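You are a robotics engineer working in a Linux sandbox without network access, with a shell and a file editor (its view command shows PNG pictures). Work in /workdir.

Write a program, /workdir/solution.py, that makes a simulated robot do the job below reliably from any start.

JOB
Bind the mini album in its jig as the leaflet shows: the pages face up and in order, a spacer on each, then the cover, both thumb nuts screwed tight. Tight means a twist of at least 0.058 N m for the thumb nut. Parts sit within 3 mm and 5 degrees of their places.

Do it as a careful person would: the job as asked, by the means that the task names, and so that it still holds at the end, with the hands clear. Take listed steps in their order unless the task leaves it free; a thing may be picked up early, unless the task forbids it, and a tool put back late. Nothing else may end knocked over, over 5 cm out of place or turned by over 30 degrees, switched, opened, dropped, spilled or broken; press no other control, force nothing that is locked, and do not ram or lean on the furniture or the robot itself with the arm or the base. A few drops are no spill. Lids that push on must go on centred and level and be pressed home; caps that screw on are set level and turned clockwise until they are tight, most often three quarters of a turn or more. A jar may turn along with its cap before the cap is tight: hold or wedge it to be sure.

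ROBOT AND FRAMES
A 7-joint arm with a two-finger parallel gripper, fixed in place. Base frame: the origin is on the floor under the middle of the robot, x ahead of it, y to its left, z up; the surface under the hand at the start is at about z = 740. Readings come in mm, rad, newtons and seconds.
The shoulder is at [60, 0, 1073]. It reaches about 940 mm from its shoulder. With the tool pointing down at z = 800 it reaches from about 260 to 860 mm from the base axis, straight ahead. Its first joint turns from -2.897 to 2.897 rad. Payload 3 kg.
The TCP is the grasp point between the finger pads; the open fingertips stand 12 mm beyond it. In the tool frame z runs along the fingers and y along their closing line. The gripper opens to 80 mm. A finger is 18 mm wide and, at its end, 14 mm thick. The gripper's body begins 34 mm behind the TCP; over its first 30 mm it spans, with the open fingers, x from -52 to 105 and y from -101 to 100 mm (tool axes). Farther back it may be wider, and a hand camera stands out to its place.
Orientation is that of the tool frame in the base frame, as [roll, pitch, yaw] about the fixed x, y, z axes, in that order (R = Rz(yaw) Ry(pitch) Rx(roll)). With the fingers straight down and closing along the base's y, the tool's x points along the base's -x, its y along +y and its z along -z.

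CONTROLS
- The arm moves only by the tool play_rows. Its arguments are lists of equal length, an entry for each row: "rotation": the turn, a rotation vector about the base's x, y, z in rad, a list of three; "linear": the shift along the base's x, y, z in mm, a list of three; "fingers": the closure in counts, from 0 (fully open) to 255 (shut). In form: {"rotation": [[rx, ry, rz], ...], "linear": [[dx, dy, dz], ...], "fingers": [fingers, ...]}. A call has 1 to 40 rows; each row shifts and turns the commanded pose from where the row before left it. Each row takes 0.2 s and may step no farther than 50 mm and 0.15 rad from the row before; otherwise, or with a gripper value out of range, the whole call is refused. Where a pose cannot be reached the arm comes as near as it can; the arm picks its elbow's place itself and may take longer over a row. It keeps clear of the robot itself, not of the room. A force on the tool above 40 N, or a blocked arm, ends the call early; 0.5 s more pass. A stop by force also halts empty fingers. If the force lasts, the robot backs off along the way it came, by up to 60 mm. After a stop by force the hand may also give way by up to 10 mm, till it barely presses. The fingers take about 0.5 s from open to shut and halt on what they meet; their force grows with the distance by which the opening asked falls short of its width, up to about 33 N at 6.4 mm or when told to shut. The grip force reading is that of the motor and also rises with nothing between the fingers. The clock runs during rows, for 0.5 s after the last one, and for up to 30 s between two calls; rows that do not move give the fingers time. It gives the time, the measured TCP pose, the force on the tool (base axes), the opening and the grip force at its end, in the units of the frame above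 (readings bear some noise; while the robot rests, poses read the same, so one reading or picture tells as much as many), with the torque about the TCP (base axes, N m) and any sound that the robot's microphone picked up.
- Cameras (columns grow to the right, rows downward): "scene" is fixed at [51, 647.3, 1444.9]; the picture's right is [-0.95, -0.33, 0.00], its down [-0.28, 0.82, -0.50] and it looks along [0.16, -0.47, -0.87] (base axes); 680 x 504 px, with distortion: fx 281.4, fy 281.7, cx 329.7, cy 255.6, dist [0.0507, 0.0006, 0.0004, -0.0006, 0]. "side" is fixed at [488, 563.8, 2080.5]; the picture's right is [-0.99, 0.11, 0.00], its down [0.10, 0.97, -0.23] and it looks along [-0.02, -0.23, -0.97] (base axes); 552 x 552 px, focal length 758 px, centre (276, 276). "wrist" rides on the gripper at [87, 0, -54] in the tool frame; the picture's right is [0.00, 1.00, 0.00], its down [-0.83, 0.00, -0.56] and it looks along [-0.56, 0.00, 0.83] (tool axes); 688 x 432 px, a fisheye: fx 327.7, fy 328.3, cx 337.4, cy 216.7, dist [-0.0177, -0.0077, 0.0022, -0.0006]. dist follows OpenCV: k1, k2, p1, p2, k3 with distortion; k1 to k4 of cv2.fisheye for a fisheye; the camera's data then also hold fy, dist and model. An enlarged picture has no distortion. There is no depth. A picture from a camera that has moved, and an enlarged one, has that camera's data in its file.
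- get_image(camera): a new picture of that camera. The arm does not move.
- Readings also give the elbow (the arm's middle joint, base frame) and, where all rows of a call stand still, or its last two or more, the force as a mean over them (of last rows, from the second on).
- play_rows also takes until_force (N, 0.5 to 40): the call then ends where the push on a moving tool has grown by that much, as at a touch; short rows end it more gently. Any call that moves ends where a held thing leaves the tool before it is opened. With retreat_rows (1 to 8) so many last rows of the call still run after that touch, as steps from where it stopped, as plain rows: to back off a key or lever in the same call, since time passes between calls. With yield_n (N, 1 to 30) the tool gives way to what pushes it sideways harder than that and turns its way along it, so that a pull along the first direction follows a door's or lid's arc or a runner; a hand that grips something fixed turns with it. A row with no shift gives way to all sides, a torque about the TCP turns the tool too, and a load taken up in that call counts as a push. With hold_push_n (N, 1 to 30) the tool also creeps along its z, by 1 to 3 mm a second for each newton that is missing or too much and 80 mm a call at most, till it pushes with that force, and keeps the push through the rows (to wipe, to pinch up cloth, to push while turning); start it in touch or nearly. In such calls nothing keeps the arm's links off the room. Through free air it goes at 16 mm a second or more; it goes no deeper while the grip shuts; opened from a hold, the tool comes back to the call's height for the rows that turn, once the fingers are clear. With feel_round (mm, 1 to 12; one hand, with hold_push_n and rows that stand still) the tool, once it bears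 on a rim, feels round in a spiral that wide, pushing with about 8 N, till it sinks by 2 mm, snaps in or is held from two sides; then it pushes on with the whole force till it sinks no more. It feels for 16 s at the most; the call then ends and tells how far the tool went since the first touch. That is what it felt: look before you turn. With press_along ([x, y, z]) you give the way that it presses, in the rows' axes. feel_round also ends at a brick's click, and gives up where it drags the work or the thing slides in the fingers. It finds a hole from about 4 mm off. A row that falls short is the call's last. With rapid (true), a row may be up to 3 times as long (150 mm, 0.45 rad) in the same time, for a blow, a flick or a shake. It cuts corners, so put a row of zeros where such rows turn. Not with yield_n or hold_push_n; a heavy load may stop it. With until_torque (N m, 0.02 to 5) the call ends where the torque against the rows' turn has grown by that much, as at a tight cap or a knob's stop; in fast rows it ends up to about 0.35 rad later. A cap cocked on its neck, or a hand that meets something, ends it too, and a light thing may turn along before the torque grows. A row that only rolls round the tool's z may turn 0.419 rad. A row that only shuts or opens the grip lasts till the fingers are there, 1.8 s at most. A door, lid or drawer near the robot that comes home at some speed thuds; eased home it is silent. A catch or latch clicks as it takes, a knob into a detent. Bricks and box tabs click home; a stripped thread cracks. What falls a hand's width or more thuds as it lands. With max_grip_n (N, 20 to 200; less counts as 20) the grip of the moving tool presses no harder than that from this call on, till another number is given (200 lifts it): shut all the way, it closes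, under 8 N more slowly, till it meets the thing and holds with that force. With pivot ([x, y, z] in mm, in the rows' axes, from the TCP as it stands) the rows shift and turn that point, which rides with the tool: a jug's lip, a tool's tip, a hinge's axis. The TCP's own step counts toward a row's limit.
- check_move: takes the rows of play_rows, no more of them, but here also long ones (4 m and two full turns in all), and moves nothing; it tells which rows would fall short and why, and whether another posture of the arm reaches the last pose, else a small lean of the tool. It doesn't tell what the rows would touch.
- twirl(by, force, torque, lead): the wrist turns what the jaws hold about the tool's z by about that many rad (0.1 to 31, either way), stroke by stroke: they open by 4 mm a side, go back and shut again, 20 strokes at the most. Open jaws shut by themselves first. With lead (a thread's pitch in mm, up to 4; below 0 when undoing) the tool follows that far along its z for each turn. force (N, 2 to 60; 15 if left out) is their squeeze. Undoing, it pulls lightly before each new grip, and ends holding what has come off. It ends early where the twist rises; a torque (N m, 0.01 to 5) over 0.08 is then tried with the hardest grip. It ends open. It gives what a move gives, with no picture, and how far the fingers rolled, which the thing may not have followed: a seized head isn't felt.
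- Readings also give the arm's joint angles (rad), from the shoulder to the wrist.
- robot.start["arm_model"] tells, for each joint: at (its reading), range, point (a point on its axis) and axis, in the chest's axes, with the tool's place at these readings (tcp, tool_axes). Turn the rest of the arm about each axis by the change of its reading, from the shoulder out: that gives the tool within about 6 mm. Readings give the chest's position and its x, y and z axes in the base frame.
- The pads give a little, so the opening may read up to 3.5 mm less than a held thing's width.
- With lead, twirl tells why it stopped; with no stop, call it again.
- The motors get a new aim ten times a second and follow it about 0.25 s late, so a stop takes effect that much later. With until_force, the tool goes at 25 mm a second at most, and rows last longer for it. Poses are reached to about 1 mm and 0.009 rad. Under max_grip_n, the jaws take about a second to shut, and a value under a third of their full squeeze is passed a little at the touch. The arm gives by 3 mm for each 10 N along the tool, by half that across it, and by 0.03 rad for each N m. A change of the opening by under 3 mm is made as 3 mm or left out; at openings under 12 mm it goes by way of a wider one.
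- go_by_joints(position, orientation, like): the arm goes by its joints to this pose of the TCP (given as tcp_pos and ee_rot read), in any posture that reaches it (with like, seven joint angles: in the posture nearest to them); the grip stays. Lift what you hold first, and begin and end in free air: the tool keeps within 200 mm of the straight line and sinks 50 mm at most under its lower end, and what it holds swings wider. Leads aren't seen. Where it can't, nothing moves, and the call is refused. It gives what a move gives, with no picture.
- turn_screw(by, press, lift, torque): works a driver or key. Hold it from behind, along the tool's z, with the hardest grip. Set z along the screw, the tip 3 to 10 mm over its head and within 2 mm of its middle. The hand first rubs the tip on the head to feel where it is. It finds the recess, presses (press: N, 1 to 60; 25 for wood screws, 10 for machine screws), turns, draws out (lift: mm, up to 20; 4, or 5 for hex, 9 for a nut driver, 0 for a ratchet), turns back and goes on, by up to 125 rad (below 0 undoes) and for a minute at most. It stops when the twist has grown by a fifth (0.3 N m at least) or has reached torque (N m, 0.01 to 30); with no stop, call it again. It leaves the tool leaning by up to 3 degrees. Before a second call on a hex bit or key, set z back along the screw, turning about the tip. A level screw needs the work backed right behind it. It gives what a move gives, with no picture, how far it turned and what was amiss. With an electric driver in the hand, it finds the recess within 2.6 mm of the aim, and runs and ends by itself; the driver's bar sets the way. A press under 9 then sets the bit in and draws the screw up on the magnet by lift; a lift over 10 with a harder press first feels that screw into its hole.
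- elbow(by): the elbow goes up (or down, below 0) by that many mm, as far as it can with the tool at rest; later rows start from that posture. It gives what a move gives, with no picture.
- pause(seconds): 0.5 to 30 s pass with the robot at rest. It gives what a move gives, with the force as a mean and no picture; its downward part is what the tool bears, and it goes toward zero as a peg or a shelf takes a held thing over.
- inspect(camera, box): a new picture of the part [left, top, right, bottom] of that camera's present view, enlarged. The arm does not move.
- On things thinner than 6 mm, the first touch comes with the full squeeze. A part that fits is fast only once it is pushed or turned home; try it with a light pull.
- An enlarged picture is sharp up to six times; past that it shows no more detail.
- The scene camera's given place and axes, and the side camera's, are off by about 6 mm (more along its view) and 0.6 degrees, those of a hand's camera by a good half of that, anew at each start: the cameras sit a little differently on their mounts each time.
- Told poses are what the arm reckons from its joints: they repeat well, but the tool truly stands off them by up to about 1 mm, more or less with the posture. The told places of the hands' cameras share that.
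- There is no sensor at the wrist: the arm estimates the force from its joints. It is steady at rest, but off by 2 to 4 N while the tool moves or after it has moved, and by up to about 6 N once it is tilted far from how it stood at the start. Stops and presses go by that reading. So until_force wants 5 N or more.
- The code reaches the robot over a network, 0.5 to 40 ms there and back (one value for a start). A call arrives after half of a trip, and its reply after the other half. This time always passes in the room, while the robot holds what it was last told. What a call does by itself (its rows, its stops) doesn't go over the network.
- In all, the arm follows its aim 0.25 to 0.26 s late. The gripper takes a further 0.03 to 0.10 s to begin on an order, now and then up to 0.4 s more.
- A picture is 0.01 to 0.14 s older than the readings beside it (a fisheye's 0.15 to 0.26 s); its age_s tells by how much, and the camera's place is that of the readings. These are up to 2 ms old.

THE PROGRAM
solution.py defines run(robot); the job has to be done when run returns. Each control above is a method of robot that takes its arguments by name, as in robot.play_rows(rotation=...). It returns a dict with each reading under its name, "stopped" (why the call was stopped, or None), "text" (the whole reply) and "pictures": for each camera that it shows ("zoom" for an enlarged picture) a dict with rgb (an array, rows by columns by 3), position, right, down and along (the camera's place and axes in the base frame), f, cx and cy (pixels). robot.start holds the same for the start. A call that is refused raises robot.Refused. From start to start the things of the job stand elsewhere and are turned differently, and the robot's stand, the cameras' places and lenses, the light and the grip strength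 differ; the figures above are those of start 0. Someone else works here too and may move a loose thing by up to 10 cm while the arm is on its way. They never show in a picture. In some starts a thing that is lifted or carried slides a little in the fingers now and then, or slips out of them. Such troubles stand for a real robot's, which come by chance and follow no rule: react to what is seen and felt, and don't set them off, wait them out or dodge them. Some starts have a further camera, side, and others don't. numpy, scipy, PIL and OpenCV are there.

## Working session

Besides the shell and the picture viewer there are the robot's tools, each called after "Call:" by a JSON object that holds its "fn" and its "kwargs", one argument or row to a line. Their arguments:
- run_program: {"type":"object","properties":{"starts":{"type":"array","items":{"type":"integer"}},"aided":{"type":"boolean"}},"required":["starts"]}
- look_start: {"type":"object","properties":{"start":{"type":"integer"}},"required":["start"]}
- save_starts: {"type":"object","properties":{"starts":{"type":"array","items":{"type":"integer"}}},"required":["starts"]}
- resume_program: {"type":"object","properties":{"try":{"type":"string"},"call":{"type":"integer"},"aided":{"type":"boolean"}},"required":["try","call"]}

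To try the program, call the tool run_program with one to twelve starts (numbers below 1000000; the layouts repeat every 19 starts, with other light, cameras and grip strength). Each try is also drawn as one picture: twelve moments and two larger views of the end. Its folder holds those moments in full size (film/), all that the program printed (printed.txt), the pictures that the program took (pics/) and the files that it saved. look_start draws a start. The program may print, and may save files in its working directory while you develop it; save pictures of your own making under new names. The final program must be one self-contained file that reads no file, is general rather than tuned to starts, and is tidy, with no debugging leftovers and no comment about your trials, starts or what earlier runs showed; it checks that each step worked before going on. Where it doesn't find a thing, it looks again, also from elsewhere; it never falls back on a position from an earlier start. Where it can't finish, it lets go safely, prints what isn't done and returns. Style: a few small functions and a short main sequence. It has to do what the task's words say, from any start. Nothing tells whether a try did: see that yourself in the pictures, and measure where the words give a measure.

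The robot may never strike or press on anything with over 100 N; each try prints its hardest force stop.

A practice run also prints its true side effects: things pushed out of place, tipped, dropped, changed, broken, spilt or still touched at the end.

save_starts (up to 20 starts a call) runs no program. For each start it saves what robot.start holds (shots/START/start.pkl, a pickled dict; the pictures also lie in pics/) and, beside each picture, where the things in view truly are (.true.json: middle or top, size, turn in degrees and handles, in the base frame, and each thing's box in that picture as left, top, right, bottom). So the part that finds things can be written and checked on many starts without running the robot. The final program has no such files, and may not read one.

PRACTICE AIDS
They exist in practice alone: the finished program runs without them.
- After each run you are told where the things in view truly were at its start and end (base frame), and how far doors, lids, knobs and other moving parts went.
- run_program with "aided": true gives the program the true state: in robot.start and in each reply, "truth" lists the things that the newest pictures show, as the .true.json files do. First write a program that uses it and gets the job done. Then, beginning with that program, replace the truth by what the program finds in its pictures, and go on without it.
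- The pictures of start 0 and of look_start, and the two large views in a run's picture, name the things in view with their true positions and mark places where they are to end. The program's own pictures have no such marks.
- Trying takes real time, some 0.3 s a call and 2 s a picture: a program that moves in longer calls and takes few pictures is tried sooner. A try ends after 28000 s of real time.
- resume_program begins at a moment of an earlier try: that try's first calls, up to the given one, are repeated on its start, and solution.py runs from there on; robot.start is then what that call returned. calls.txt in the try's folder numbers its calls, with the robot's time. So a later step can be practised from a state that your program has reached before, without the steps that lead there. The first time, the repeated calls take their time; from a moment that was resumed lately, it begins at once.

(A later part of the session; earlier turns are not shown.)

```bash
cd /workdir && python summ.py 046 130
```

```text
== runs/046_start213 levels 45 | looks 96 | 96] DONE 979.1
   [62]   level 37.5 err [[-0.31, -0.12, 0.5], [-0.31, -0.22, 0.93]] q 0.59 off [[-0.31, -0.12], [-0.31, -0.22]] F 0.9 held [-0.2  0.
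== runs/046_start214 levels 46 | looks 97 | 97] DONE 964.7
   [15]   posts [-0.62 -2.13  1.54] 0.46
   [22]   posts [-0.42 -2.42  1.75] 0.46
   [29]   posts [-0.65 -2.3   1.5 ] 0.46
   [36]   posts [-0.16 -2.58  2.05] 0.47
   [43]   posts [-0.64 -2.3   1.57] 0.46
   [50]   posts [-0.66 -2.13  1.28] 0.45
   [57]   posts [-0.49 -2.13  1.61] 0.46
   [64]   posts [-0.58 -2.03  1.69] 0.44
   [87] PLACED album cover [-0.02  0.03 -1.81] ypr [ 0.49 -0.29 -1.09] [0.88, 0.88, 0.88] 502.9
   [91] PLACED thumb nut [ 0.81 -0.   -2.3 ] ypr [-0.  0.  0.] [0.96, 0.96] 697.8
   [96] PLACED thumb nut [ 1.   -0.   -2.37] ypr [-0.  0.  0.] [1.0, 1.0] 927.9
   [97] PLACED thumb nut [ 0.9 -0.  -2.1] ypr [-0. -0.  0.] [1.0, 1.0] 964.7
== runs/046_start215 levels 44 | looks 108 | 8] DONE 1081.3
   [88] GRASP FAILED 0.0
   [94] GRASP FAILED 28.3
   [96] GRASP FAILED 27.6
   [98] GRASP FAILED 28.2
   [100] GRASP FAILED 28.3
== runs/046_start216 levels 45 | looks 103 | 3] DONE 1022.6
   [25] PLACED star page [-0.67  1.58 12.21] ypr [ 0.02  0.16 -6.09] [0.02, 0.03, 0.03, 0.03, 0.03, 0.02, 0.01] 146.2
   [57] PLACED butterfly page [0. 0. 0.] ypr [-0.  0. -0.] [0.0, 0.0, 0.0, 0.0, 0.0] 347.6
== runs/046_start217 levels 45 | looks 102 | 2] DONE 1001.1
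   [25] PLACED star page [ 5.91 -6.24 12.28] ypr [-0.11 -0.08 33.62] [0.94, 0.94, 0.94, 0.12, 0.38, 0.38, 0.27] 146.4
   [25] slid 0 [-1.8, -0.9, -2.2]
   [26] PLACED star page [ 1.5   0.77 10.06] ypr [ 0.01 -0.43 -3.65] [0.09, 0.13, 0.15, 0.1, 0.07, 0.02, 0.03] 174.5
   [86] PLACED album cover [-0.  0. -0.] ypr [-0.  0. -0.] [0.0, 0.0, 0.0] 542.2
== runs/046_start218 levels 53 | looks 105 | 5] DONE 1033.4
   [75] slid -25.0 [1.4, -2.9, 7.1]
   [98] on tip [-0.2  0.7  1.2] [2.4, -0.6, 2.9] [0. 0.]
== runs/046_start219 levels 44 | looks 105 | , 0.96] 1320.0
   [25] PLACED star page [-0.02 -0.12 14.37] ypr [-0.01  0.03 -0.08] [0.0, 0.0, 0.02, 0.02, 0.02, 0.0, 0.0] 144.1
   [96] on tip [ 0.2 -0.1  3.1] [-1.1, 0.6, 8.4] [0. 0.]
== runs/046_start220 levels 44 | looks 96 | 96] DONE 989.1
   [42] STOP stopped in row 1: the force on the tool passed its limit at 40 N (the readings are from af [527.7, -214.5, 784.0] [-0.7,
== runs/046_start221 levels 47 | looks 101 | 1] DONE 1079.9
   [91] twirl 0.075 the twist at the wrist rose to the torque asked for 0.035 [436.8, 409.7, 813.9] [1.4, 0.3, 0.5] 26.6 -0.548 
== runs/046_start222 levels 45 | looks 97 | 7] DONE 1000.2
   [73] slid -25.0 [0.3, 3.2, 6.2]
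```

```bash
cd /workdir; ls; grep -n twirl runs/046_start219/notes.txt | tail -60; cat runs/046_start219/printed.txt | tail -20
```

```text
__pycache__
arm.py
arm_v020.py
arm_v027.py
arm_v038.py
build.sh
colstat.py
dbg.py
dev.py
drop.py
dsum.py
e10.py
e4.py
e5.py
e6.py
e7.py
e8.py
e9.py
esc.py
exp_wiggle.py
explore1.py
explore2.py
explore3.py
final_candidate.py
m0.pkl
main.py
main_drop.py
main_exp.py
main_pile.py
main_short.py
main_v020.py
main_v021.py
main_v024.py
main_v025.py
main_v027.py
main_v038.py
main_v1.py
mont.py
pics
pile.py
psum.py
reach.py
runs
short.py
shots
solution.py
start0
summ.py
t1.py
t10.py
t11.py
t12.py
t13.py
t14.py
t15.py
t16.py
t17.py
t18.py
t19.py
t2.py
t20.py
t21.py
t22.py
t23.py
t24.py
t25.py
t26.py
t27.py
t28.py
t29.py
t3.py
t30.py
t31.py
t32.py
t33.py
t34.py
t35.py
t36.py
t37.py
t38.py
t39.py
t4.py
t40.py
t41.py
t42.py
t43.py
t44.py
t45.py
t46.py
t5.py
t6.py
t7.py
t8.py
t9.py
tl.py
v
vis.py
vis_old.py
vis_v020.py
vis_v027.py
vis_v038.py
199:[91] twirl 0.11 None 19.897 [549.1, -117.4, 810.3] [-0.6, -1.9, 1.7] 28.1 2.07 
200:[91] twirl 0.11 None 18.85 [548.8, -117.2, 808.0] [0.7, -0.7, 2.3] 28.1 2.075 
201:[91] twirl 0.11 the twist at the wrist rose to the torque asked for 0.035 [548.8, -117.5, 807.5] [-0.3, -0.8, 0.0] 28.1 -0.508 
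202:[91] twirl 0.11 the twist at the wrist rose to the torque asked for 1.065 [550.1, -117.7, 807.7] [0.0, -1.0, 0.3] 28.1 -0.438 
211:[96] twirl 0.11 None 20.001 [548.9, -207.1, 810.0] [0.4, -0.3, 1.4] 28.1 1.979 
212:[96] twirl 0.11 None 18.85 [548.8, -207.9, 807.9] [1.4, -0.5, 0.8] 28.4 1.969 
213:[96] twirl 0.11 the twist at the wrist rose to the torque asked for 0.384 [548.8, -207.9, 808.1] [-0.3, -0.8, 0.5] 28.1 -0.281 
214:[96] twirl 0.11 the twist at the wrist rose to the torque asked for 0.838 [549.4, -208.0, 808.1] [0.7, -0.6, 0.5] 28.1 -0.147 
216:[97] twirl 0.11 the twist at the wrist rose to the torque asked for 1.641 [549.4, -118.0, 809.6] [0.3, -1.3, 1.3] 28.1 0.168 
217:[97] twirl 0.11 None 2.007 [549.0, -118.6, 810.1] [0.0, 0.6, 0.5] 28.1 1.894 
218:[97] twirl 0.11 the twist at the wrist rose to the torque asked for 1.082 [549.4, -117.8, 809.7] [-0.6, -0.8, 0.7] 28.1 0.147 
219:[97] twirl 0.11 the twist at the wrist rose to the torque asked for 0.035 [549.4, -117.5, 809.7] [-0.1, -1.0, -0.2] 28.1 0.164 
221:[98] twirl 0.11 the twist at the wrist rose to the torque asked for 0.314 [549.3, -208.6, 809.7] [2.2, -1.6, 0.5] 28.1 1.292 
222:[98] twirl 0.11 the twist at the wrist rose to the torque asked for 0.471 [549.1, -208.3, 809.7] [1.1, 0.3, 1.3] 28.1 1.754 
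224:[99] twirl 0.11 the twist at the wrist rose to the torque asked for 0.384 [549.4, -117.6, 809.7] [0.6, -2.2, 0.4] 27.8 1.522 
225:[99] twirl 0.11 the twist at the wrist rose to the torque asked for 0.017 [549.5, -117.7, 809.7] [2.1, 0.1, 0.0] 27.8 1.546 
227:[100] twirl 0.11 the twist at the wrist rose to the torque asked for 0.384 [549.1, -208.5, 809.7] [1.5, -0.5, 0.9] 28.1 1.271 
228:[100] twirl 0.11 the twist at the wrist rose to the torque asked for 0.052 [548.8, -208.3, 809.7] [0.3, -1.1, -0.7] 28.1 1.316 
230:[101] twirl 0.11 the twist at the wrist rose to the torque asked for 0.384 [549.2, -117.9, 809.6] [1.1, -1.5, -0.5] 28.1 1.541 
231:[101] twirl 0.11 the twist at the wrist rose to the torque asked for 0.017 [549.0, -118.0, 809.6] [0.4, 0.8, 0.6] 28.1 1.562 
233:[102] twirl 0.11 the twist at the wrist rose to the torque asked for 0.384 [548.8, -208.7, 808.8] [0.5, -1.2, 0.6] 28.1 1.267 
234:[102] twirl 0.11 the twist at the wrist rose to the torque asked for 0.017 [548.6, -208.7, 808.7] [1.2, -0.5, 0.5] 28.1 1.295 
236:[103] twirl 0.11 the twist at the wrist rose to the torque asked for 0.384 [549.5, -117.0, 809.7] [1.0, -0.6, 0.2] 28.1 1.51 
237:[103] twirl 0.11 the twist at the wrist rose to the torque asked for 0.035 [549.9, -117.0, 809.7] [0.2, -2.6, 0.9] 27.8 1.529 
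239:[104] twirl 0.11 the twist at the wrist rose to the torque asked for 0.384 [549.1, -207.6, 809.5] [0.9, -0.8, 0.6] 28.1 1.288 
240:[104] twirl 0.11 the twist at the wrist rose to the torque asked for 0.454 [549.2, -207.9, 809.6] [1.1, -2.1, 1.9] 28.1 1.758 
The star page slipped out of the fingers; looking for it.
Stopped: the thumb nuts do not stay tight. Not done: last tightening of both nuts
```

```bash
cd /workdir; cat main.py
```

```text
# ---- The job ----

ORDER = [HEART, SPACER, STAR, SPACER, LEAF, SPACER, BUTTERFLY, SPACER, FLOWER, SPACER, COVER]
VIEWPOINTS = [(0, 0.5), (120, 0.15), (-120, 0.15), (0, -0.2), (-120, 0.5), (120, 0.5)]
PIN = block((-4, 4), (-4, 4), (PIN_TOP, PIN_TOP), 4)
JIG = np.vstack([block((-95, 95), (-46, 46), (0, 0), 5), PIN + (0, 34, 0), PIN - (75, 0, 0), PIN + (75, 0, 0)])
SIDE_WALL = block((348, 348), (-300, 400), (-20, 260), 10)
TIGHT, TIGHT_ENOUGH = 0.11, 0.075
# Below their threads the posts are wider; a part that circles on its way down finds its way over that step.
HELIX = [pose((1.5 * np.cos(k * np.pi / 4), 1.5 * np.sin(k * np.pi / 4), 4 - k / 6)) for k in range(25)]


@dataclass
class Bench:
    """The album back's pose, points on the leaflet, and the height of the stack."""
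    album: np.ndarray
    leaflet: np.ndarray
    height: float = 0

    def seat(self, part, bottom=None, x=0):
        """The part's pose on the posts, with its underside on the stack or `bottom` above the album back."""
        y = POST_Y if part in (SPACER, NUT) else 0
        return self.album @ pose((x, y, part.thickness + (self.height if bottom is None else bottom)))

    def stack(self):
        """The top of the stack, with room for a page's raised ornament."""
        top, ornament = block((-70, 70), (-29, 29), (0, 0), 7), block((-15, 15), (-24, 8), (4, 4), 6)
        return carry(lifted(self.album, self.height), np.vstack([top, ornament]))

    def posts(self):
        post = block((-7, 7), (POST_Y - 7, POST_Y + 7), (self.height, POST_TOP + 4), 7)
        return carry(self.album, np.vstack([post - (POST_X, 0, 0), post + (POST_X, 0, 0)]))

    def obstacles(self):
        return np.vstack([self.leaflet, self.stack(), self.posts(), carry(self.album, np.vstack([JIG, SIDE_WALL]))])

    def find_posts(self, view):
        """The album back has play in its jig, so its pose is renewed where a view shows the posts well."""
        frame, share = fit(POSTS, view, self.album, SHIFTED, NARROW)
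        note("  posts", (carry(inverse(self.album) @ frame, (0, 21, 41)) - (0, 21, 41)).round(2), round(share, 2))  #D
        if share > 0.75:
            self.album = frame

    def blocks(self, part, tool):
        return gaps(lifted(tool, 5), opening_for(part), self.obstacles()).min() < 3

    def resting(self, part, guess, eye):
        """Moves the guess along the line of sight onto the stack or the jig, if that line meets one of them."""
        sight = eye - guess[:3, 3]
        for size, height in (((70, 29), self.height), ((95, 46), 0)):
            raised = pose(sight / sight[2] * (BACK_TOP + height + part.thickness - guess[2, 3])) @ guess
            if (abs(carry(inverse(self.album), raised[:3, 3])[:2]) < size).all():
                return raised
        return guess


def overview(album, x, lean):
    """A tool pose high above the bench; with a lean of 0.5 the camera looks straight down."""
    return hand_over(album @ QUARTER_TURN, (-40, -x, 290)) @ pose(turn=(0, lean, 0))


def facing_away(frame):
    return frame if frame[:3, 1] @ frame[:3, 3] > 0 else frame @ HALF_TURN


def first_views(arm):
    """The pictures of the start, then new ones with the hand raised and turned."""
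    yield from map(View, arm.robot.start["pictures"].values())
    for turn in (0, -1.3, 2.6):
        arm.move(lifted(arm.aim, 30) @ pose(turn=turn * UP))
        yield arm.look()
        yield View(arm.robot.get_image(camera="scene")["pictures"]["scene"])


def find_album(arm):
    """The album back's pose, with y toward the posts."""
    for view in first_views(arm):
        score, guess = search(BACK, view, np.array([250, 0, BACK_TOP]), 700, 4)[0]
        note("album guess", round(score, 2), show(guess))  #D
        if score > 0.6:
            arm.move(overview(facing_away(guess), *VIEWPOINTS[0]))
            view = arm.look()
            score, guess = search(BACK, view, guess[:3, 3], 100)[0]
            frame, share = fit(BACK, view, guess)
            note("album", round(score, 2), round(share, 2), show(frame))  #D
            if score > 0.7 and share > 0.7:
                arm.white = view.white
                return facing_away(level([*frame[:2, 3], BACK_TOP], yaw_of(frame)))
    raise Unfinished("the jig with the album back was not found")


def survey(arm):
    """Finds the album, calibrates the wrist camera on it and measures what the hand must keep clear of."""
    album, views, pair = find_album(arm), [], []
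    for x in (-40, 40):
        arm.move(overview(album, x, -0.2))
        pair.append(arm.look())
    for yaw, roll, pitch, height in ((1.57, 0, 0, 111), (3.1, 0, 0, 75), (1.57, 0, 0.5, 91), (0, 0.4, 0.4, 91),
                                     (0, -0.4, 0.4, 91), (0, 0, 0, 56)):
        arm.move(hand_over(album @ pose(turn=yaw * UP), (0, 0, height)) @ pose(turn=(roll, pitch, 0)))
        views.append(arm.look(ZOOM))
    arm.mount, album = calibrate(views, album)
    album, share = fit(POSTS, views[-1], album, SHIFTED, NARROW)
    note("mount", show(arm.mount), "album", show(album), round(share, 2))  #D
    if share < 0.4:
        raise Unfinished("the posts of the album back were not found")
    for view in pair:
        view.mount = arm.mount
    return Bench(album, leaflet_points(pair, album))


def opening_for(part):
    return part.width + (4 if part is SPACER else 10)


def holds(part, frame):
    """The ways to take the part with its near end in view, plainest first: its pose, and the tool's in its frame."""
    if part is NUT:
        return [(frame @ pose(turn=yaw * UP), hand_over(pose(6.5 * UP)) @ pose(turn=(0, lean, 0)))
                for lean in (0, -0.25, 0.25, -0.4, 0.4) for yaw in np.radians(np.arange(0, 360, 15))]
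    return [(frame, hand_over(turn, (x, 0, FINGERTIP - 3.5)))
            for x in (0, -14, -21, -28) for turn in (np.eye(4), HALF_TURN)]


def drawback(bench, part, frame, hold, others, failed):
    """What speaks against a hold: little room, a lean or an offset, the wrist's limit, an earlier failure."""
    tool = frame @ hold
    crowding = np.exp(-gaps(tool, opening_for(part), np.vstack([bench.obstacles(), others])) / 6).sum()
    awkward = 2.5 * tilt_of(hold) + (hold[0, 3] / 22) ** 2 + 0.2 * (hold[1, 1] < 0) + 0.02 * abs(wrist_twist(tool) + 1)
    tried = sum(np.linalg.norm((tool - old)[:3, 3]) < 10 and abs(tool - old)[:3, :3].max() < 0.3 for old in failed)
    strained = 5 * (abs(wrist_twist(tool)) > 2.7) + 20 * (not in_reach(tool))
    return crowding + awkward + strained + 3 * (tried + bench.blocks(part, tool))


def best_hold(bench, part, frame, others=np.zeros((0, 3)), failed=()):
    """The hold with the least drawback: that drawback, the part's pose, and the tool's in its frame."""
    return min(((drawback(bench, part, *way, others, failed), *way) for way in holds(part, frame)), key=itemgetter(0))


def sightings(view, bench, part, fallen):
    """The poses of loose parts of this kind that the view shows, rated by how well each is seen or how high it lies."""
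    centre = np.array([*carry(bench.album, (0, -20, 0))[:2], (TABLE if part is NUT else REST_TOP) + part.thickness])
    lookalikes = np.vstack([bench.leaflet, bench.posts()]) if part is NUT else bench.leaflet
    lookalikes = view.project(lookalikes[lookalikes[:, 2] > centre[2]])
    for score, guess in search(part, view, centre, 440, count=8 if part in (SPACER, NUT) else 2):
        if score < 0.35 or (np.linalg.norm(view.project(guess[:3, 3]) - lookalikes, axis=1) < 7).any():
            continue
        guess = bench.resting(part, aligned(guess, bench.album) if part is SPACER else guess, view.frame[:3, 3])
        frame, share = fit(part, view, guess, STANDING if part is NUT else LYING)
        if fallen and part is not NUT:
            frame, share = fit_aslant(part, view, guess, (frame, share))
        note("  seen", round(score, 2), round(share, 2), part is not SPACER or has_holes(view, frame), show(inverse(bench.album) @ frame))  #D
        if share > 0.4 and frame[2, 3] > TABLE - 6 and (part is not SPACER or has_holes(view, frame)):
            yield frame, share
    if part is SPACER:
        for frame in by_holes(view, centre, 440):
            note("  pair", show(inverse(bench.album) @ frame))  #D
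            yield aligned(frame, bench.album), 0.6 + 0.4 * np.clip(frame[2, 3] - centre[2] - 2.5, 0, 2)


def let_go(arm, part):
    arm.open(opening_for(part))
    arm.move(backed(arm.aim, 50), step=12)
    arm.open()


def grasp(arm, bench, part, frame, hold):
    """Looks at the part from close by and takes it; gives its pose in the tool frame, or None."""
    if not arm.travel(frame @ hold @ pose((8, 0, -62)), bench.album):
        return None
    frame = fit_close(part, arm.look(ZOOM), frame)
    if frame is None:
        return None
    grip = frame @ hold
    arm.open(opening_for(part))
    arm.move(backed(grip, 30), grip, step=3, until_force=8)
    note("at grip", (arm.tool - grip)[:3, 3].round(1), arm.reading["force"])  #D
    force = 200 if part in (SPACER, NUT) else 20
    if np.linalg.norm((arm.tool - grip)[:3, 3]) < 2.7 and abs(arm.shut(force) - part.width) < 3.5:
        return inverse(arm.tool) @ frame
    note("GRASP FAILED", arm.reading["width"])  #D
    let_go(arm, part)
    return None


def nudge(arm, bench, part, frame, overhang, by):
    """Presses the shut fingertips on a long edge of the part and draws them outward, `by` mm along its y."""
    side = np.copysign(1, by)
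    edge = level(carry(frame, (0, side * part.width / 2, 0)), yaw_of(frame))
    touch = hand_over(edge, (0, side * overhang, FINGERTIP))
    if arm.travel(lifted(touch, 50), bench.album):
        arm.open(0)
        arm.move(lifted(touch, 18), lifted(touch, -12), step=1.5, until_force=6)
        note("touch", (arm.tool - touch)[:3, 3].round(1), arm.reading["force"])  #D
        arm.move(lifted(arm.aim, -2.5), step=1.5, rest=1)
        arm.move(pose(by * edge[:3, 1]) @ arm.aim, step=3, rest=1, until_force=20)
        note("slid", round(by, 1), arm.reading["force"])  #D
        arm.move(lifted(arm.aim, 60), step=12)
        arm.open()


def way_out(part, frame, points):
    """How far along its y a part is best drawn: downhill, or toward the middle of the room between the points."""
    if abs(frame[2, 1]) > 0.1:
        return -np.copysign(25, frame[2, 1])
    x, y, z = carry(inverse(frame), points).T
    beside = y[(abs(x) < 12) & (z > -part.thickness)]
    low, high = beside[beside < 0].max(initial=-100), beside[beside >= 0].min(initial=100)
    least = 4 if high - low > part.width + 28 else 25
    return np.copysign(np.clip(abs(low + high) / 2, least, 25), low + high)


def priority(bench, part, place, lost, failed):
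    """A part near where one was `lost` comes first. Spacers are taken from the jig's end of their row, so that
    none is carried over the others, and after a failure from the far end, where there is room to draw them."""
    found_again = 0 if lost is None else max(0, 10 - np.linalg.norm((place - lost)[:2, 3]) / 15)
    outward = min(6, np.linalg.norm((place - bench.album)[:2, 3]) / 40)
    return found_again + (part is SPACER) * (outward if failed else 6 - outward)


def fetch(arm, bench, part, lost):
    """Takes a loose part of this kind, drawing it free first if need be; gives its pose in the tool frame."""
    failed = []
    for count, viewpoint in enumerate(2 * VIEWPOINTS):
        arm.travel(overview(bench.album, *viewpoint), bench.album)
        arm.untangle()
        view, options = arm.look(), []
        for place, rating in sightings(view, bench, part, fallen=lost is not None or count > 1):
            cost, frame, hold = best_hold(bench, part, place, clutter(view, part, place), failed)
            options.append((cost - 4 * rating - priority(bench, part, place, lost, failed), frame, hold))
        cost, frame, hold = min(options, key=itemgetter(0), default=(np.inf, None, None))
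        if cost > 12:
            continue
        note("hold", round(cost, 2), show(inverse(bench.album) @ frame), "lean", round(tilt_of(hold), 2), hold[0, 3], hold[1, 1], gaps(frame @ hold, opening_for(part), bench.obstacles()).round(1))  #D
        tries = sum((abs(carry(inverse(frame), tool[:3, 3])[:2]) < (40, 12)).all() for tool in failed)
        by_jig = part is SPACER and frame[2, 3] < BACK_TOP + 2 and bench.blocks(part, frame @ hold)
        if by_jig or part is not NUT and tries % 3 == 2:
            around = bench.obstacles() if by_jig else clutter(view, part, frame)
            nudge(arm, bench, part, frame, -4, way_out(part, frame, around))
        elif (held := grasp(arm, bench, part, frame, hold)) is not None:
            return held
        failed.append(frame @ hold)
    raise Unfinished(f"no {part.name} could be found and taken")


def in_hand(arm, part, held, on_posts=False):
    """The part's pose in the tool frame. A sideways slide needs clear evidence, and the posts allow none."""
    if arm.reading["width"] < part.width - 4:
        raise Slipped
    view, slack = arm.look(ZOOM), STANDING if part is NUT else LOOSE
    near, near_share = fit(part, view, arm.tool @ held, slack, NARROW)
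    far, far_share = fit(part, view, arm.tool @ held, slack, WIDE)
    evidence = 0.1 if np.linalg.norm((far - near)[:2, 3]) < 1.5 else 1 if on_posts else 0.2
    arm.seen = (far, far_share) if far_share > near_share + evidence else (near, near_share)  #D
    if far_share > near_share + 0.1: note("FAR" if far_share > near_share + evidence else "FAR-refused", round(near_share, 2), round(far_share, 2), show(inverse(near) @ far))  #D
    return inverse(arm.tool) @ (far if far_share > near_share + evidence else near)


def put_down(arm, bench, part, place, held):
    arm.travel(lifted(place, 10) @ inverse(held), bench.album)
    arm.move(lifted(place, -1) @ inverse(held), step=1.5, until_force=6)
    let_go(arm, part)


def spiral(count):
    """Sideways offsets that spread out evenly from nothing."""
    return pose(0.45 * np.sqrt(count) * np.array([np.cos(2.4 * count), np.sin(2.4 * count), 0]))


def thread_on(arm, bench, part, held):
    """Lowers the part over the posts in stages, going back one where it catches; puts it back if that fails."""
    origin = arm.tool @ held
    levels = [POST_TOP + 3, POST_TOP - 3.5, THREAD_FOOT + 2, max(THREAD_FOOT - 3.5, bench.height - 1)]
    gap = hole_places(part, origin) - hole_places(part, bench.seat(part, POST_TOP))
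    stage, misses = 2 if abs(gap[:, :2]).max() < 3 and gap[:, 2].max() < -2 else 0, [0] * len(levels)
    if stage == 0:
        arm.travel(lifted(bench.seat(part, levels[0]), 3) @ inverse(held), bench.album)
    while stage < len(levels) and sum(misses) < 14:
        target = bench.seat(part, levels[stage]) @ spiral(misses[1] if stage < 2 else 0)
        if stage == 3:
            arm.play([target @ offset @ inverse(held) for offset in HELIX])
        arm.move(target @ inverse(held), step=3)
        held = in_hand(arm, part, held, on_posts=stage > 1)
        error = hole_places(part, arm.tool @ held) - hole_places(part, target)
        note("  level", levels[stage], "err", (error @ bench.album[:3, :3]).round(2).tolist(), "q", round(arm.seen[1], 2), "off", (hole_places(part, inverse(bench.album) @ arm.tool @ held)[:, :2] - [(-45, 21), (45, 21)]).round(2).tolist(), "F", arm.reading["force"][2], "held", held[:3, 3].round(1), arm.reading["width"])  #D
        if error[:, 2].max() < 1.9 if stage else abs(error).max() < 1.3:
            stage += 1
        else:
            misses[stage] += 1
            stage = max(stage - 1, 0)
    if stage == 0:
        put_down(arm, bench, part, origin, held)
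    elif stage == len(levels):
        floor = max(PIN_TOP + 2, bench.height + 4 * (part is SPACER))
        bottom = max(bench.height, floor + 1 + FINGERTIP - held[2, 3] - part.thickness)
        arm.move(bench.seat(part, min(bottom, levels[-1])) @ inverse(held), step=3, until_force=8)


def look_on_posts(arm, bench, part, x=0):
    """The part's pose on the posts, or None if it is not there, and whether it is down on the stack."""
    arm.travel(hand_over(bench.album @ QUARTER_TURN, (0, -x, 111)), bench.album)
    arm.open()
    view = arm.look(ZOOM)
    if part is not NUT:
        bench.find_posts(view)
    seat = bench.seat(part, x=x)
    model, slack = TOPS.get(part.name, (part, STACKED))
    fits = [fit(model, view, lifted(seat, rise), slack) for rise in np.arange(0, POST_TOP - bench.height, 5)]
    frame, share = max(fits, key=lambda result: result[1])
    note("PLACED", part.name, show(inverse(seat) @ frame), [round(q, 2) for f, q in fits], arm.reading["clock"])  #D
    if part is not NUT: note("  spine", round(spine_likeness(view, part, frame), 2))  #D
    if share < 0.45 or part is not NUT and spine_likeness(view, part, frame) < 0.5:
        return None, False
    return frame, -3.5 < frame[2, 3] - seat[2, 3] < 2.5 and tilt_of(frame) < 0.08


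@contextmanager
def carrying(part):
    """Ends the attempt, but not the job, if the part slips out of the fingers."""
    try:
        yield
    except Slipped:
        print(f"The {part.name} slipped out of the fingers; looking for it.")


def add_layer(arm, bench, part):
    """Threads the part on. Where it stays hanging on the posts, it is tipped level or taken again there."""
    hanging = lost = None
    TAG[0] = f"{part.name} {bench.height}"  #D
    for _ in range(6):
        with carrying(part):
            if hanging is None:
                thread_on(arm, bench, part, fetch(arm, bench, part, lost))
            elif hanging[2, 1] > 0.2:
                nudge(arm, bench, part, hanging, 10, 0)
            elif (held := grasp(arm, bench, part, *best_hold(bench, part, hanging)[1:])) is not None:
                thread_on(arm, bench, part, held)
        lost = arm.tool
        arm.open(part.width + 6)
        hanging, seated = look_on_posts(arm, bench, part)
        if seated:
            bench.height += part.thickness
            return
    raise Unfinished(f"the {part.name} is not down on the posts")


def bring_nut(arm, bench, tip, lost):
    """Brings a nut over the post's tip; one that is askew in the fingers is set on the cover and taken again."""
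    known = None
    upright = inverse(holds(NUT, tip)[0][1])  #D
    for _ in range(4):
        held = None if known is None else grasp(arm, bench, NUT, *holds(NUT, known)[0])
        held = fetch(arm, bench, NUT, lost) if held is None else held
        arm.travel(lifted(tip, 6) @ inverse(held), bench.album)
        seen = in_hand(arm, NUT, held)
        note("nut in hand", show(inverse(upright) @ held), show(inverse(upright) @ seen), round(arm.seen[1], 2))  #D
        if tilt_of(held) < 0.1 and np.linalg.norm((seen - held)[:3, 3]) < 2:
            break
        known = bench.album @ pose((0, -8, bench.height + NUT.thickness))
        put_down(arm, bench, NUT, known, seen)
    else:
        raise Unfinished("a thumb nut could not be taken straight")
    return held


def set_on_tip(arm, bench, tip, held):
    """Lowers the nut at one spot after another until it sinks over the post's tip."""
    for count in range(20):
        grip = lifted(tip @ spiral(count), -3.5) @ inverse(held)
        arm.move(lifted(grip, 6), step=3, rest=1)
        arm.move(grip, step=1.5)
        note("on tip", ((arm.tool - grip)[:3, 3] @ tip[:3, :3]).round(1), arm.reading["force"], spiral(count)[:2, 3].round(1))  #D
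        if (arm.tool - grip)[2, 3] < 1.5:
            return
    put_down(arm, bench, NUT, bench.album @ pose((0, -8, bench.height + NUT.thickness)), held)
    raise Unfinished("a thumb nut does not go on its post")


def screw_down(arm):
    """Turns the nut until two tries in a row end at the torque; gives how far it turned, or None if they never do."""
    arm.shut(200)
    stops = turned = 0
    for torque in 5 * [TIGHT] + 2 * [TIGHT_ENOUGH]:
        stops = stops + 1 if arm.twirl(2 if stops else 20, torque) else 0
        turned += arm.reading["fingers rolled"]
        if stops == 2:
            return turned
    return None


def add_nut(arm, bench, x, standing=None):
    """Screws a nut down on the post at x, fetching one unless it is `standing` there; gives how far it turned."""
    TAG[0] = f"nut {x}"  #D
    turned = lost = None
    for _ in range(5):
        with carrying(NUT):
            if standing is None:
                tip = bench.seat(NUT, POST_TOP, x)
                set_on_tip(arm, bench, tip, bring_nut(arm, bench, tip, lost))
            else:
                grip = standing @ holds(NUT, standing)[0][1]
                arm.travel(lifted(grip, 20), bench.album)
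                arm.open(opening_for(NUT))
                arm.move(grip, step=3)
            turned = screw_down(arm)
        lost = arm.tool
        arm.open(opening_for(NUT))
        standing, seated = look_on_posts(arm, bench, NUT, x)
        if seated and turned is not None:
            return turned
    raise Unfinished("a thumb nut is not screwed down tight")


def even_up(arm, bench):
    """Tightening one nut eases the other, so they are tightened in turn until one no longer moves."""
    for x in 4 * (-POST_X, POST_X):
        if add_nut(arm, bench, x, bench.seat(NUT, x=x)) < 0.15:
            return
    raise Unfinished("the thumb nuts do not stay tight")


def stand_clear(arm):
    """Lowers what the fingers still hold until it touches, lets go and raises the hand."""
    with suppress(Slipped, arm.robot.Refused):
        if arm.fingers == 255:
            arm.move(lifted(arm.aim, TABLE + FINGERTIP - arm.aim[2, 3]), step=3, until_force=6)
    with suppress(Slipped, arm.robot.Refused):
        arm.open(arm.reading["width"] + 8)
        arm.move(lifted(arm.aim, 60), step=12)


def run(robot):
    arm, left = Arm(robot), [part.name for part in (*ORDER, NUT, NUT)] + ["last tightening of both nuts"]
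    try:
        bench = survey(arm)
        for part in ORDER:
            add_layer(arm, bench, part)
            left.pop(0)
        for x in (-POST_X, POST_X):
            add_nut(arm, bench, x)
            left.pop(0)
        even_up(arm, bench)
        note("DONE", arm.reading["clock"])  #D
    except (Unfinished, robot.Refused) as trouble:
        stand_clear(arm)
        print(f"Stopped: {trouble}. Not done:", ", ".join(left))
    finally:  #D
        dump()  #D
```

```bash
cd /workdir; cat arm.py; sed -n 195,245p runs/046_start219/notes.txt | cut -c1-220
```

```text
# ---- Moving ----

SHOULDER = (60, 0, 1073)
CROSSING = 835
FINGERTIP = 12
ZOOM = [184, 70, 494, 420]


class Unfinished(Exception):
    """The job cannot be taken further."""


class Slipped(Unfinished):
    def __str__(self):
        return "a part slipped out of the fingers"


def hand_over(frame, offset=(0, 0, 0)):
    """The tool pose with the fingers pointing at the face of `frame` and closing along its y."""
    return frame @ pose(offset, (0, np.pi, 0))


def backed(tool, by):
    return tool @ pose(-by * UP)


def at_crossing(tool):
    return lifted(tool, max(0, CROSSING - tool[2, 3]))


def wrap(angle):
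    return (angle + np.pi) % (2 * np.pi) - np.pi


def wrist_twist(tool):
    """About how far the last joint stands from the middle of its range at this tool pose."""
    return wrap(yaw_of(tool) + np.pi - np.arctan2(tool[1, 3], tool[0, 3] - SHOULDER[0]) - np.pi / 4)


def in_reach(tool):
    """The wrist lies 207 mm behind the TCP and 88 mm to any side; the stretched arm brings it 719 mm out."""
    x, y, z = carry(inverse(backed(tool, 207)), SHOULDER)
    return np.hypot(np.hypot(x, y) - 88, z) < 714


def gaps(tool, opening, obstacles):
    """How far the fingers, the hand, its bracket, its camera and the wrist each stay from the points."""
    x, y, z = carry(inverse(tool), obstacles).T
    boxes = [(-9, 9, opening / 2, opening / 2 + 14, FINGERTIP), (-21, 21, -102, 102, -37), (-52, 0, -16, 16, -48),
             (0, 110, -25, 25, -51), (-45, 45, -45, 45, -120)]
    return np.array([np.max([back - x, x - front, inner - abs(y), abs(y) - outer, z - end], 0).min()
                     for back, front, inner, outer, end in boxes])


def path(start, end, step, twist):
    """Poses along a straight line, turning the short way unless the wrist's `twist` leaves no room for it."""
    shift = end[:3, 3] - start[:3, 3]
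    spin = wrap(yaw_of(end) - yaw_of(start))
    twist += spin + wrap(wrist_twist(end) - wrist_twist(start) - spin)
    spin += wrap(twist) - twist
    lean = Rotation.from_matrix((pose(turn=spin * UP) @ start)[:3, :3].T @ end[:3, :3]).as_rotvec()
    count = int(np.ceil(max(np.linalg.norm(shift) / step, (abs(spin) + np.linalg.norm(lean)) / 0.14) - 0.01))
    poses = []
    for part in np.linspace(0, 1, count + 1)[1:]:
        poses.append(pose(turn=part * spin * UP) @ start @ pose(turn=part * lean))
        poses[-1][:3, 3] = start[:3, 3] + part * shift
    return poses


class Arm:
    """Keeps track of the commanded pose, the fingers and the wrist camera's corrections."""

    def __init__(self, robot):
        self.robot, self.reading = robot, robot.start
        self.aim, self.fingers, self.mount, self.white = self.tool, 0, np.eye(4), None

    @property
    def tool(self):
        return pose(self.reading["tcp_pos"], Rotation.from_euler("xyz", self.reading["ee_rot"]).as_rotvec())

    def play(self, poses, **options):
        """One row for each pose; False if the call ended early. What is rounded off a row goes into the next."""
        for first in range(0, len(poses), 40):
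            shifts, turns = [], []
            for target in poses[first:first + 40]:
                shifts.append(np.round(target[:3, 3] - self.aim[:3, 3], 1))
                turns.append(np.round(Rotation.from_matrix(target[:3, :3] @ self.aim[:3, :3].T).as_rotvec(), 3))
                position = self.aim[:3, 3] + shifts[-1]
                self.aim = pose(turn=turns[-1]) @ self.aim
                self.aim[:3, 3] = position
            self.reading = self.robot.play_rows(rotation=np.array(turns).tolist(), linear=np.array(shifts).tolist(),
                                                fingers=[self.fingers] * len(turns), **options)
            JOINTS.append((len(LOG) - 1, self.reading["clock"], *self.reading["tcp_pos"], *self.reading["joint angles"], *self.reading["elbow"], *(self.tool - self.aim)[:3, 3]))  #D
            if self.reading["stopped"] or "out of reach" in self.reading["text"]:
                note("STOP", (self.reading["stopped"] or self.reading["text"].split("out of reach")[1])[:90], self.reading["tcp_pos"], self.reading["force"], self.reading["width"], self.reading["clock"])  #D
                self.aim = self.tool
                if "left the tool" in self.reading["text"]:
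                    raise Slipped
                return False
        return True

    def move(self, *targets, step=35, rest=3, **options):
        """Goes through the targets. Coming to rest in free air, it draws its record of the aim toward the reading."""
        poses, twist = [], -self.reading["joint angles"][6] - np.pi / 4
        for start, end in zip((self.aim, *targets), targets):
            poses += path(start, end, step, twist)
        arrived = self.play(poses + [targets[-1]] * rest, **options)
        error = inverse(self.aim) @ self.tool
        if rest and np.linalg.norm(error[:3, 3]) < 1.2:
            self.aim = self.aim @ pose(0.3 * error[:3, 3], 0.3 * Rotation.from_matrix(error[:3, :3]).as_rotvec())
        return arrived

    def rise(self, album):
        """Up to the crossing height; where the arm's reach ends on the way, slantwise toward the album."""
        top = at_crossing(self.aim)
        if self.move(top, step=12, rest=0):
            return True
        way = np.array([*(album - top)[:2, 3], 0])
        return not self.reading["stopped"] and self.move(pose(way / 4) @ top, step=12, rest=0)

    def travel(self, target, album):
        """Up over the posts, across in front of the leaflet, and down."""
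        if not self.rise(album):
            return False
        ends = self.aim, at_crossing(target)
        fronts = [pose(min(0, 30 - (inverse(album) @ end)[1, 3]) * album[:3, 1]) @ end for end in ends]
        return self.move(*fronts, ends[1], target)

    def untangle(self):
        """Near its own body the arm swings its elbow aside; high in the air, this brings back its plain posture."""
        joints, (x, y, z), angles = (self.reading[name] for name in ("joint angles", "tcp_pos", "ee_rot"))
        if abs(joints[2]) > 1 and z > 1000:
            like = [np.arctan2(y, x - SHOULDER[0]), 0, 0, joints[3], 0, joints[5], -wrist_twist(self.tool) - np.pi / 4]
            with suppress(self.robot.Refused):
                self.reading = self.robot.go_by_joints(position=[x, y, z], orientation=angles, like=like)
            note("UNTANGLE", joints, self.reading["joint angles"], self.reading["stopped"], (self.tool - self.aim)[:3, 3].round(1))  #D
            self.aim = self.tool

    def open(self, width=80):
        self.fingers = int(round(255 * (1 - min(width, 80) / 80)))
        self.play([self.aim] * 2)

    def shut(self, force=20):
        self.fingers = 255
        self.play([self.aim] * 2, max_grip_n=force)
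        return self.reading["width"]

    def twirl(self, by, torque):
        """Screws what stands between the jaws; True if the twist rose to the torque."""
        self.reading = self.robot.twirl(by=by, lead=PITCH, torque=torque)
        self.aim, self.fingers = self.tool, int(255 * (1 - self.reading["width"] / 80))
        note("twirl", torque, self.reading["stopped"], self.reading.get("fingers rolled"), self.reading["tcp_pos"], self.reading["force"], self.reading["width"], self.reading["joint angles"][6], "CRACK" * ("crack" in self.reading["text"]))  #D
        if "hold nothing" in self.reading["text"]:
            raise Slipped
        return "rose to the torque" in self.reading["text"]

    def look(self, box=None):
        reply = self.robot.inspect(camera="wrist", box=box) if box else self.robot.get_image(camera="wrist")
        LOG.append(dict(cam=reply["pictures"]["zoom" if box else "wrist"], tool=self.tool, aim=self.aim.copy(), mount=self.mount, white=self.white, tag=TAG[0]))  #D
        return View(reply["pictures"]["zoom" if box else "wrist"], self.mount, self.white)
[90] close thumb nut 1.0 [620.82 -67.18 750.36] ypr [ 0. -0.  0.]
[90] at grip [-0.   0.1 -0.3] [0.7, -1.9, 2.6]
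[91] nut in hand [ 0.   -0.08  0.36] ypr [ 0.21  0.17 -0.02] [-0.33  0.25  0.46] ypr [ 0.21  0.17 -0.02] 0.67
[91] on tip [-0.4  0.2 -0.3] [-1.3, -1.9, 2.0] [0. 0.]
[91] twirl 0.11 None 19.897 [549.1, -117.4, 810.3] [-0.6, -1.9, 1.7] 28.1 2.07 
[91] twirl 0.11 None 18.85 [548.8, -117.2, 808.0] [0.7, -0.7, 2.3] 28.1 2.075 
[91] twirl 0.11 the twist at the wrist rose to the torque asked for 0.035 [548.8, -117.5, 807.5] [-0.3, -0.8, 0.0] 28.1 -0.508 
[91] twirl 0.11 the twist at the wrist rose to the torque asked for 1.065 [550.1, -117.7, 807.7] [0.0, -1.0, 0.3] 28.1 -0.438 
[92] PLACED thumb nut [-0.47 -0.   -0.74] ypr [-0.  0. -0.] [0.96, 0.96] 747.3
[94]   seen 0.71 0.92 True [-273.88  151.74   -8.69] ypr [90.36 -0.06 -0.06]
[94] hold -3.2 [-273.88  151.74   -8.69] ypr [ 0.36 -0.06  0.06] lean 0.0 0.0 1.0 [86.5 63.2 53.3 94.  54. ]
[95] close thumb nut 0.92 [680.37 111.32 750.31] ypr [-90.  -0.  -0.]
[95] at grip [-0.1 -0.5 -0.2] [-0.1, -1.3, 1.7]
[96] nut in hand [-0.51  0.07  0.21] ypr [-0.01 -0.11  0.02] [-0.09  0.11  0.5 ] ypr [-0.01 -0.11  0.02] 0.75
[96] on tip [ 0.2 -0.1  3.1] [-1.1, 0.6, 8.4] [0. 0.]
[96] on tip [-0.3  0.1 -0.2] [0.8, -0.6, 1.5] [-0.3  0.3]
[96] twirl 0.11 None 20.001 [548.9, -207.1, 810.0] [0.4, -0.3, 1.4] 28.1 1.979 
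[96] twirl 0.11 None 18.85 [548.8, -207.9, 807.9] [1.4, -0.5, 0.8] 28.4 1.969 
[96] twirl 0.11 the twist at the wrist rose to the torque asked for 0.384 [548.8, -207.9, 808.1] [-0.3, -0.8, 0.5] 28.1 -0.281 
[96] twirl 0.11 the twist at the wrist rose to the torque asked for 0.838 [549.4, -208.0, 808.1] [0.7, -0.6, 0.5] 28.1 -0.147 
[97] PLACED thumb nut [-0.29 -0.   -0.49] ypr [ 0. -0. -0.] [0.98, 0.98] 950.3
[97] twirl 0.11 the twist at the wrist rose to the torque asked for 1.641 [549.4, -118.0, 809.6] [0.3, -1.3, 1.3] 28.1 0.168 
[97] twirl 0.11 None 2.007 [549.0, -118.6, 810.1] [0.0, 0.6, 0.5] 28.1 1.894 
[97] twirl 0.11 the twist at the wrist rose to the torque asked for 1.082 [549.4, -117.8, 809.7] [-0.6, -0.8, 0.7] 28.1 0.147 
[97] twirl 0.11 the twist at the wrist rose to the torque asked for 0.035 [549.4, -117.5, 809.7] [-0.1, -1.0, -0.2] 28.1 0.164 
[98] PLACED thumb nut [-0.76 -0.   -0.55] ypr [-0. -0. -0.] [0.98, 0.98] 1043.7
[98] twirl 0.11 the twist at the wrist rose to the torque asked for 0.314 [549.3, -208.6, 809.7] [2.2, -1.6, 0.5] 28.1 1.292 
[98] twirl 0.11 the twist at the wrist rose to the torque asked for 0.471 [549.1, -208.3, 809.7] [1.1, 0.3, 1.3] 28.1 1.754 
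[99] PLACED thumb nut [-0.2  -0.   -0.81] ypr [-0. -0. -0.] [0.98, 0.98] 1085.2
[99] twirl 0.11 the twist at the wrist rose to the torque asked for 0.384 [549.4, -117.6, 809.7] [0.6, -2.2, 0.4] 27.8 1.522 
[99] twirl 0.11 the twist at the wrist rose to the torque asked for 0.017 [549.5, -117.7, 809.7] [2.1, 0.1, 0.0] 27.8 1.546 
[100] PLACED thumb nut [-0.22  0.   -0.28] ypr [ 0. -0. -0.] [0.98, 0.98] 1123.6
[100] twirl 0.11 the twist at the wrist rose to the torque asked for 0.384 [549.1, -208.5, 809.7] [1.5, -0.5, 0.9] 28.1 1.271 
[100] twirl 0.11 the twist at the wrist rose to the torque asked for 0.052 [548.8, -208.3, 809.7] [0.3, -1.1, -0.7] 28.1 1.316 
[101] PLACED thumb nut [-0.17 -0.   -0.62] ypr [-0. -0. -0.] [0.96, 0.96] 1161.9
[101] twirl 0.11 the twist at the wrist rose to the torque asked for 0.384 [549.2, -117.9, 809.6] [1.1, -1.5, -0.5] 28.1 1.541 
[101] twirl 0.11 the twist at the wrist rose to the torque asked for 0.017 [549.0, -118.0, 809.6] [0.4, 0.8, 0.6] 28.1 1.562 
[102] PLACED thumb nut [-0.62 -0.01 -0.64] ypr [ 0. -0. -0.] [0.96, 0.98] 1200.9
[102] twirl 0.11 the twist at the wrist rose to the torque asked for 0.384 [548.8, -208.7, 808.8] [0.5, -1.2, 0.6] 28.1 1.267 
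[102] twirl 0.11 the twist at the wrist rose to the torque asked for 0.017 [548.6, -208.7, 808.7] [1.2, -0.5, 0.5] 28.1 1.295 
[103] PLACED thumb nut [-0.34  0.   -0.29] ypr [ 0. -0. -0.] [0.96, 0.96] 1240.0
[103] twirl 0.11 the twist at the wrist rose to the torque asked for 0.384 [549.5, -117.0, 809.7] [1.0, -0.6, 0.2] 28.1 1.51 
[103] twirl 0.11 the twist at the wrist rose to the torque asked for 0.035 [549.9, -117.0, 809.7] [0.2, -2.6, 0.9] 27.8 1.529 
[104] PLACED thumb nut [-0.06 -0.   -1.09] ypr [0. 0. 0.] [0.98, 0.98] 1278.6
[104] twirl 0.11 the twist at the wrist rose to the torque asked for 0.384 [549.1, -207.6, 809.5] [0.9, -0.8, 0.6] 28.1 1.288 
[104] twirl 0.11 the twist at the wrist rose to the torque asked for 0.454 [549.2, -207.9, 809.6] [1.1, -2.1, 1.9] 28.1 1.758 
[105] PLACED thumb nut [-0.26  0.   -0.5 ] ypr [ 0. -0. -0.] [0.96, 0.96] 1320.0
```

```bash
cd /workdir; for d in runs/046_* runs/038_*; do echo $d; grep -h twirl $d/notes.txt 2>/dev/null | sed -e 's/the twist at the wrist rose to the torque asked for/STOP/' | awk '{printf "%s%s:%s ", $1, ($4=="STOP"?"S":"N"), $5}'; echo; done
```

```text
runs/046_start213
[89]N:19.722 [89]N:18.85 [89]S:0.157 [89]S:0.035 [93]N:19.897 [93]N:18.85 [93]S:0.471 [93]S:0.017 [94]S:0.489 [94]S:0.14 [95]S:0.035 [95]S:0.035 
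runs/046_start214
[90]N:19.548 [90]N:18.85 [90]S:0.471 [90]S:0.035 [94]N:19.722 [94]N:18.85 [94]S:0.035 [94]S:0.14 [95]S:0.035 [95]S:0.262 [96]S:0.035 [96]S:0.035 
runs/046_start215
[91]N:19.897 [91]S:18.012 [91]S:0.035 [105]N:20.001 [105]S:18.029 [105]S:0.035 [106]S:0.384 [106]S:0.035 [107]S:0.035 [107]S:0.035 
runs/046_start216
[95]N:19.548 [95]N:18.85 [95]S:0.489 [95]S:0.035 [101]N:19.722 [101]N:18.85 [101]S:0.192 [101]S:0.035 [102]S:0.035 [102]S:0.035 
runs/046_start217
[96]N:19.722 [96]S:18.012 [96]S:0.628 [100]N:19.722 [100]N:18.85 [100]S:0.489 [100]S:0.035 [101]S:0.035 [101]S:0.035 
runs/046_start218
[98]N:16.93 [98]N:18.85 [98]S:1.955 [98]S:0.035 [102]N:20.001 [102]S:18.186 [102]S:0.035 [103]S:0.489 [103]S:0.035 [104]S:0.035 [104]S:0.035 
runs/046_start219
[91]N:19.897 [91]N:18.85 [91]S:0.035 [91]S:1.065 [96]N:20.001 [96]N:18.85 [96]S:0.384 [96]S:0.838 [97]S:1.641 [97]N:2.007 [97]S:1.082 [97]S:0.035 [98]S:0.314 [98]S:0.471 [99]S:0.384 [99]S:0.017 [100]S:0.384 [100]S:0.052 [101]S:0.384 [101]S:0.017 [102]S:0.384 [102]S:0.017 [103]S:0.384 [103]S:0.035 [104]S:0.384 [104]S:0.454 
runs/046_start220
[88]N:20.001 [88]S:18.012 [88]S:0.035 [92]N:20.001 [92]S:18.186 [92]S:0.035 [93]S:0.593 [93]S:0.017 [94]S:0.314 [94]S:0.035 [95]S:0.035 [95]S:0.035 
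runs/046_start221
[91]N:19.548 [91]N:18.85 [91]S:3.211 [91]N:2.007 [91]S:1.885 [91]S:0.035 [98]N:19.722 [98]N:18.85 [98]S:1.414 [98]S:0.017 [99]S:0.314 [99]S:0.035 [100]S:0.035 [100]S:0.035 
runs/046_start222
[90]N:19.548 [90]S:18.012 [90]S:0.035 [94]N:19.722 [94]S:18.012 [94]S:0.035 [95]S:0.489 [95]S:0.035 [96]S:0.035 [96]S:0.035 
runs/038_start201

runs/038_start202

runs/038_start203

runs/038_start204

runs/038_start205

runs/038_start206

runs/038_start207

runs/038_start208

runs/038_start209

runs/038_start210

runs/038_start211

runs/038_start212
```

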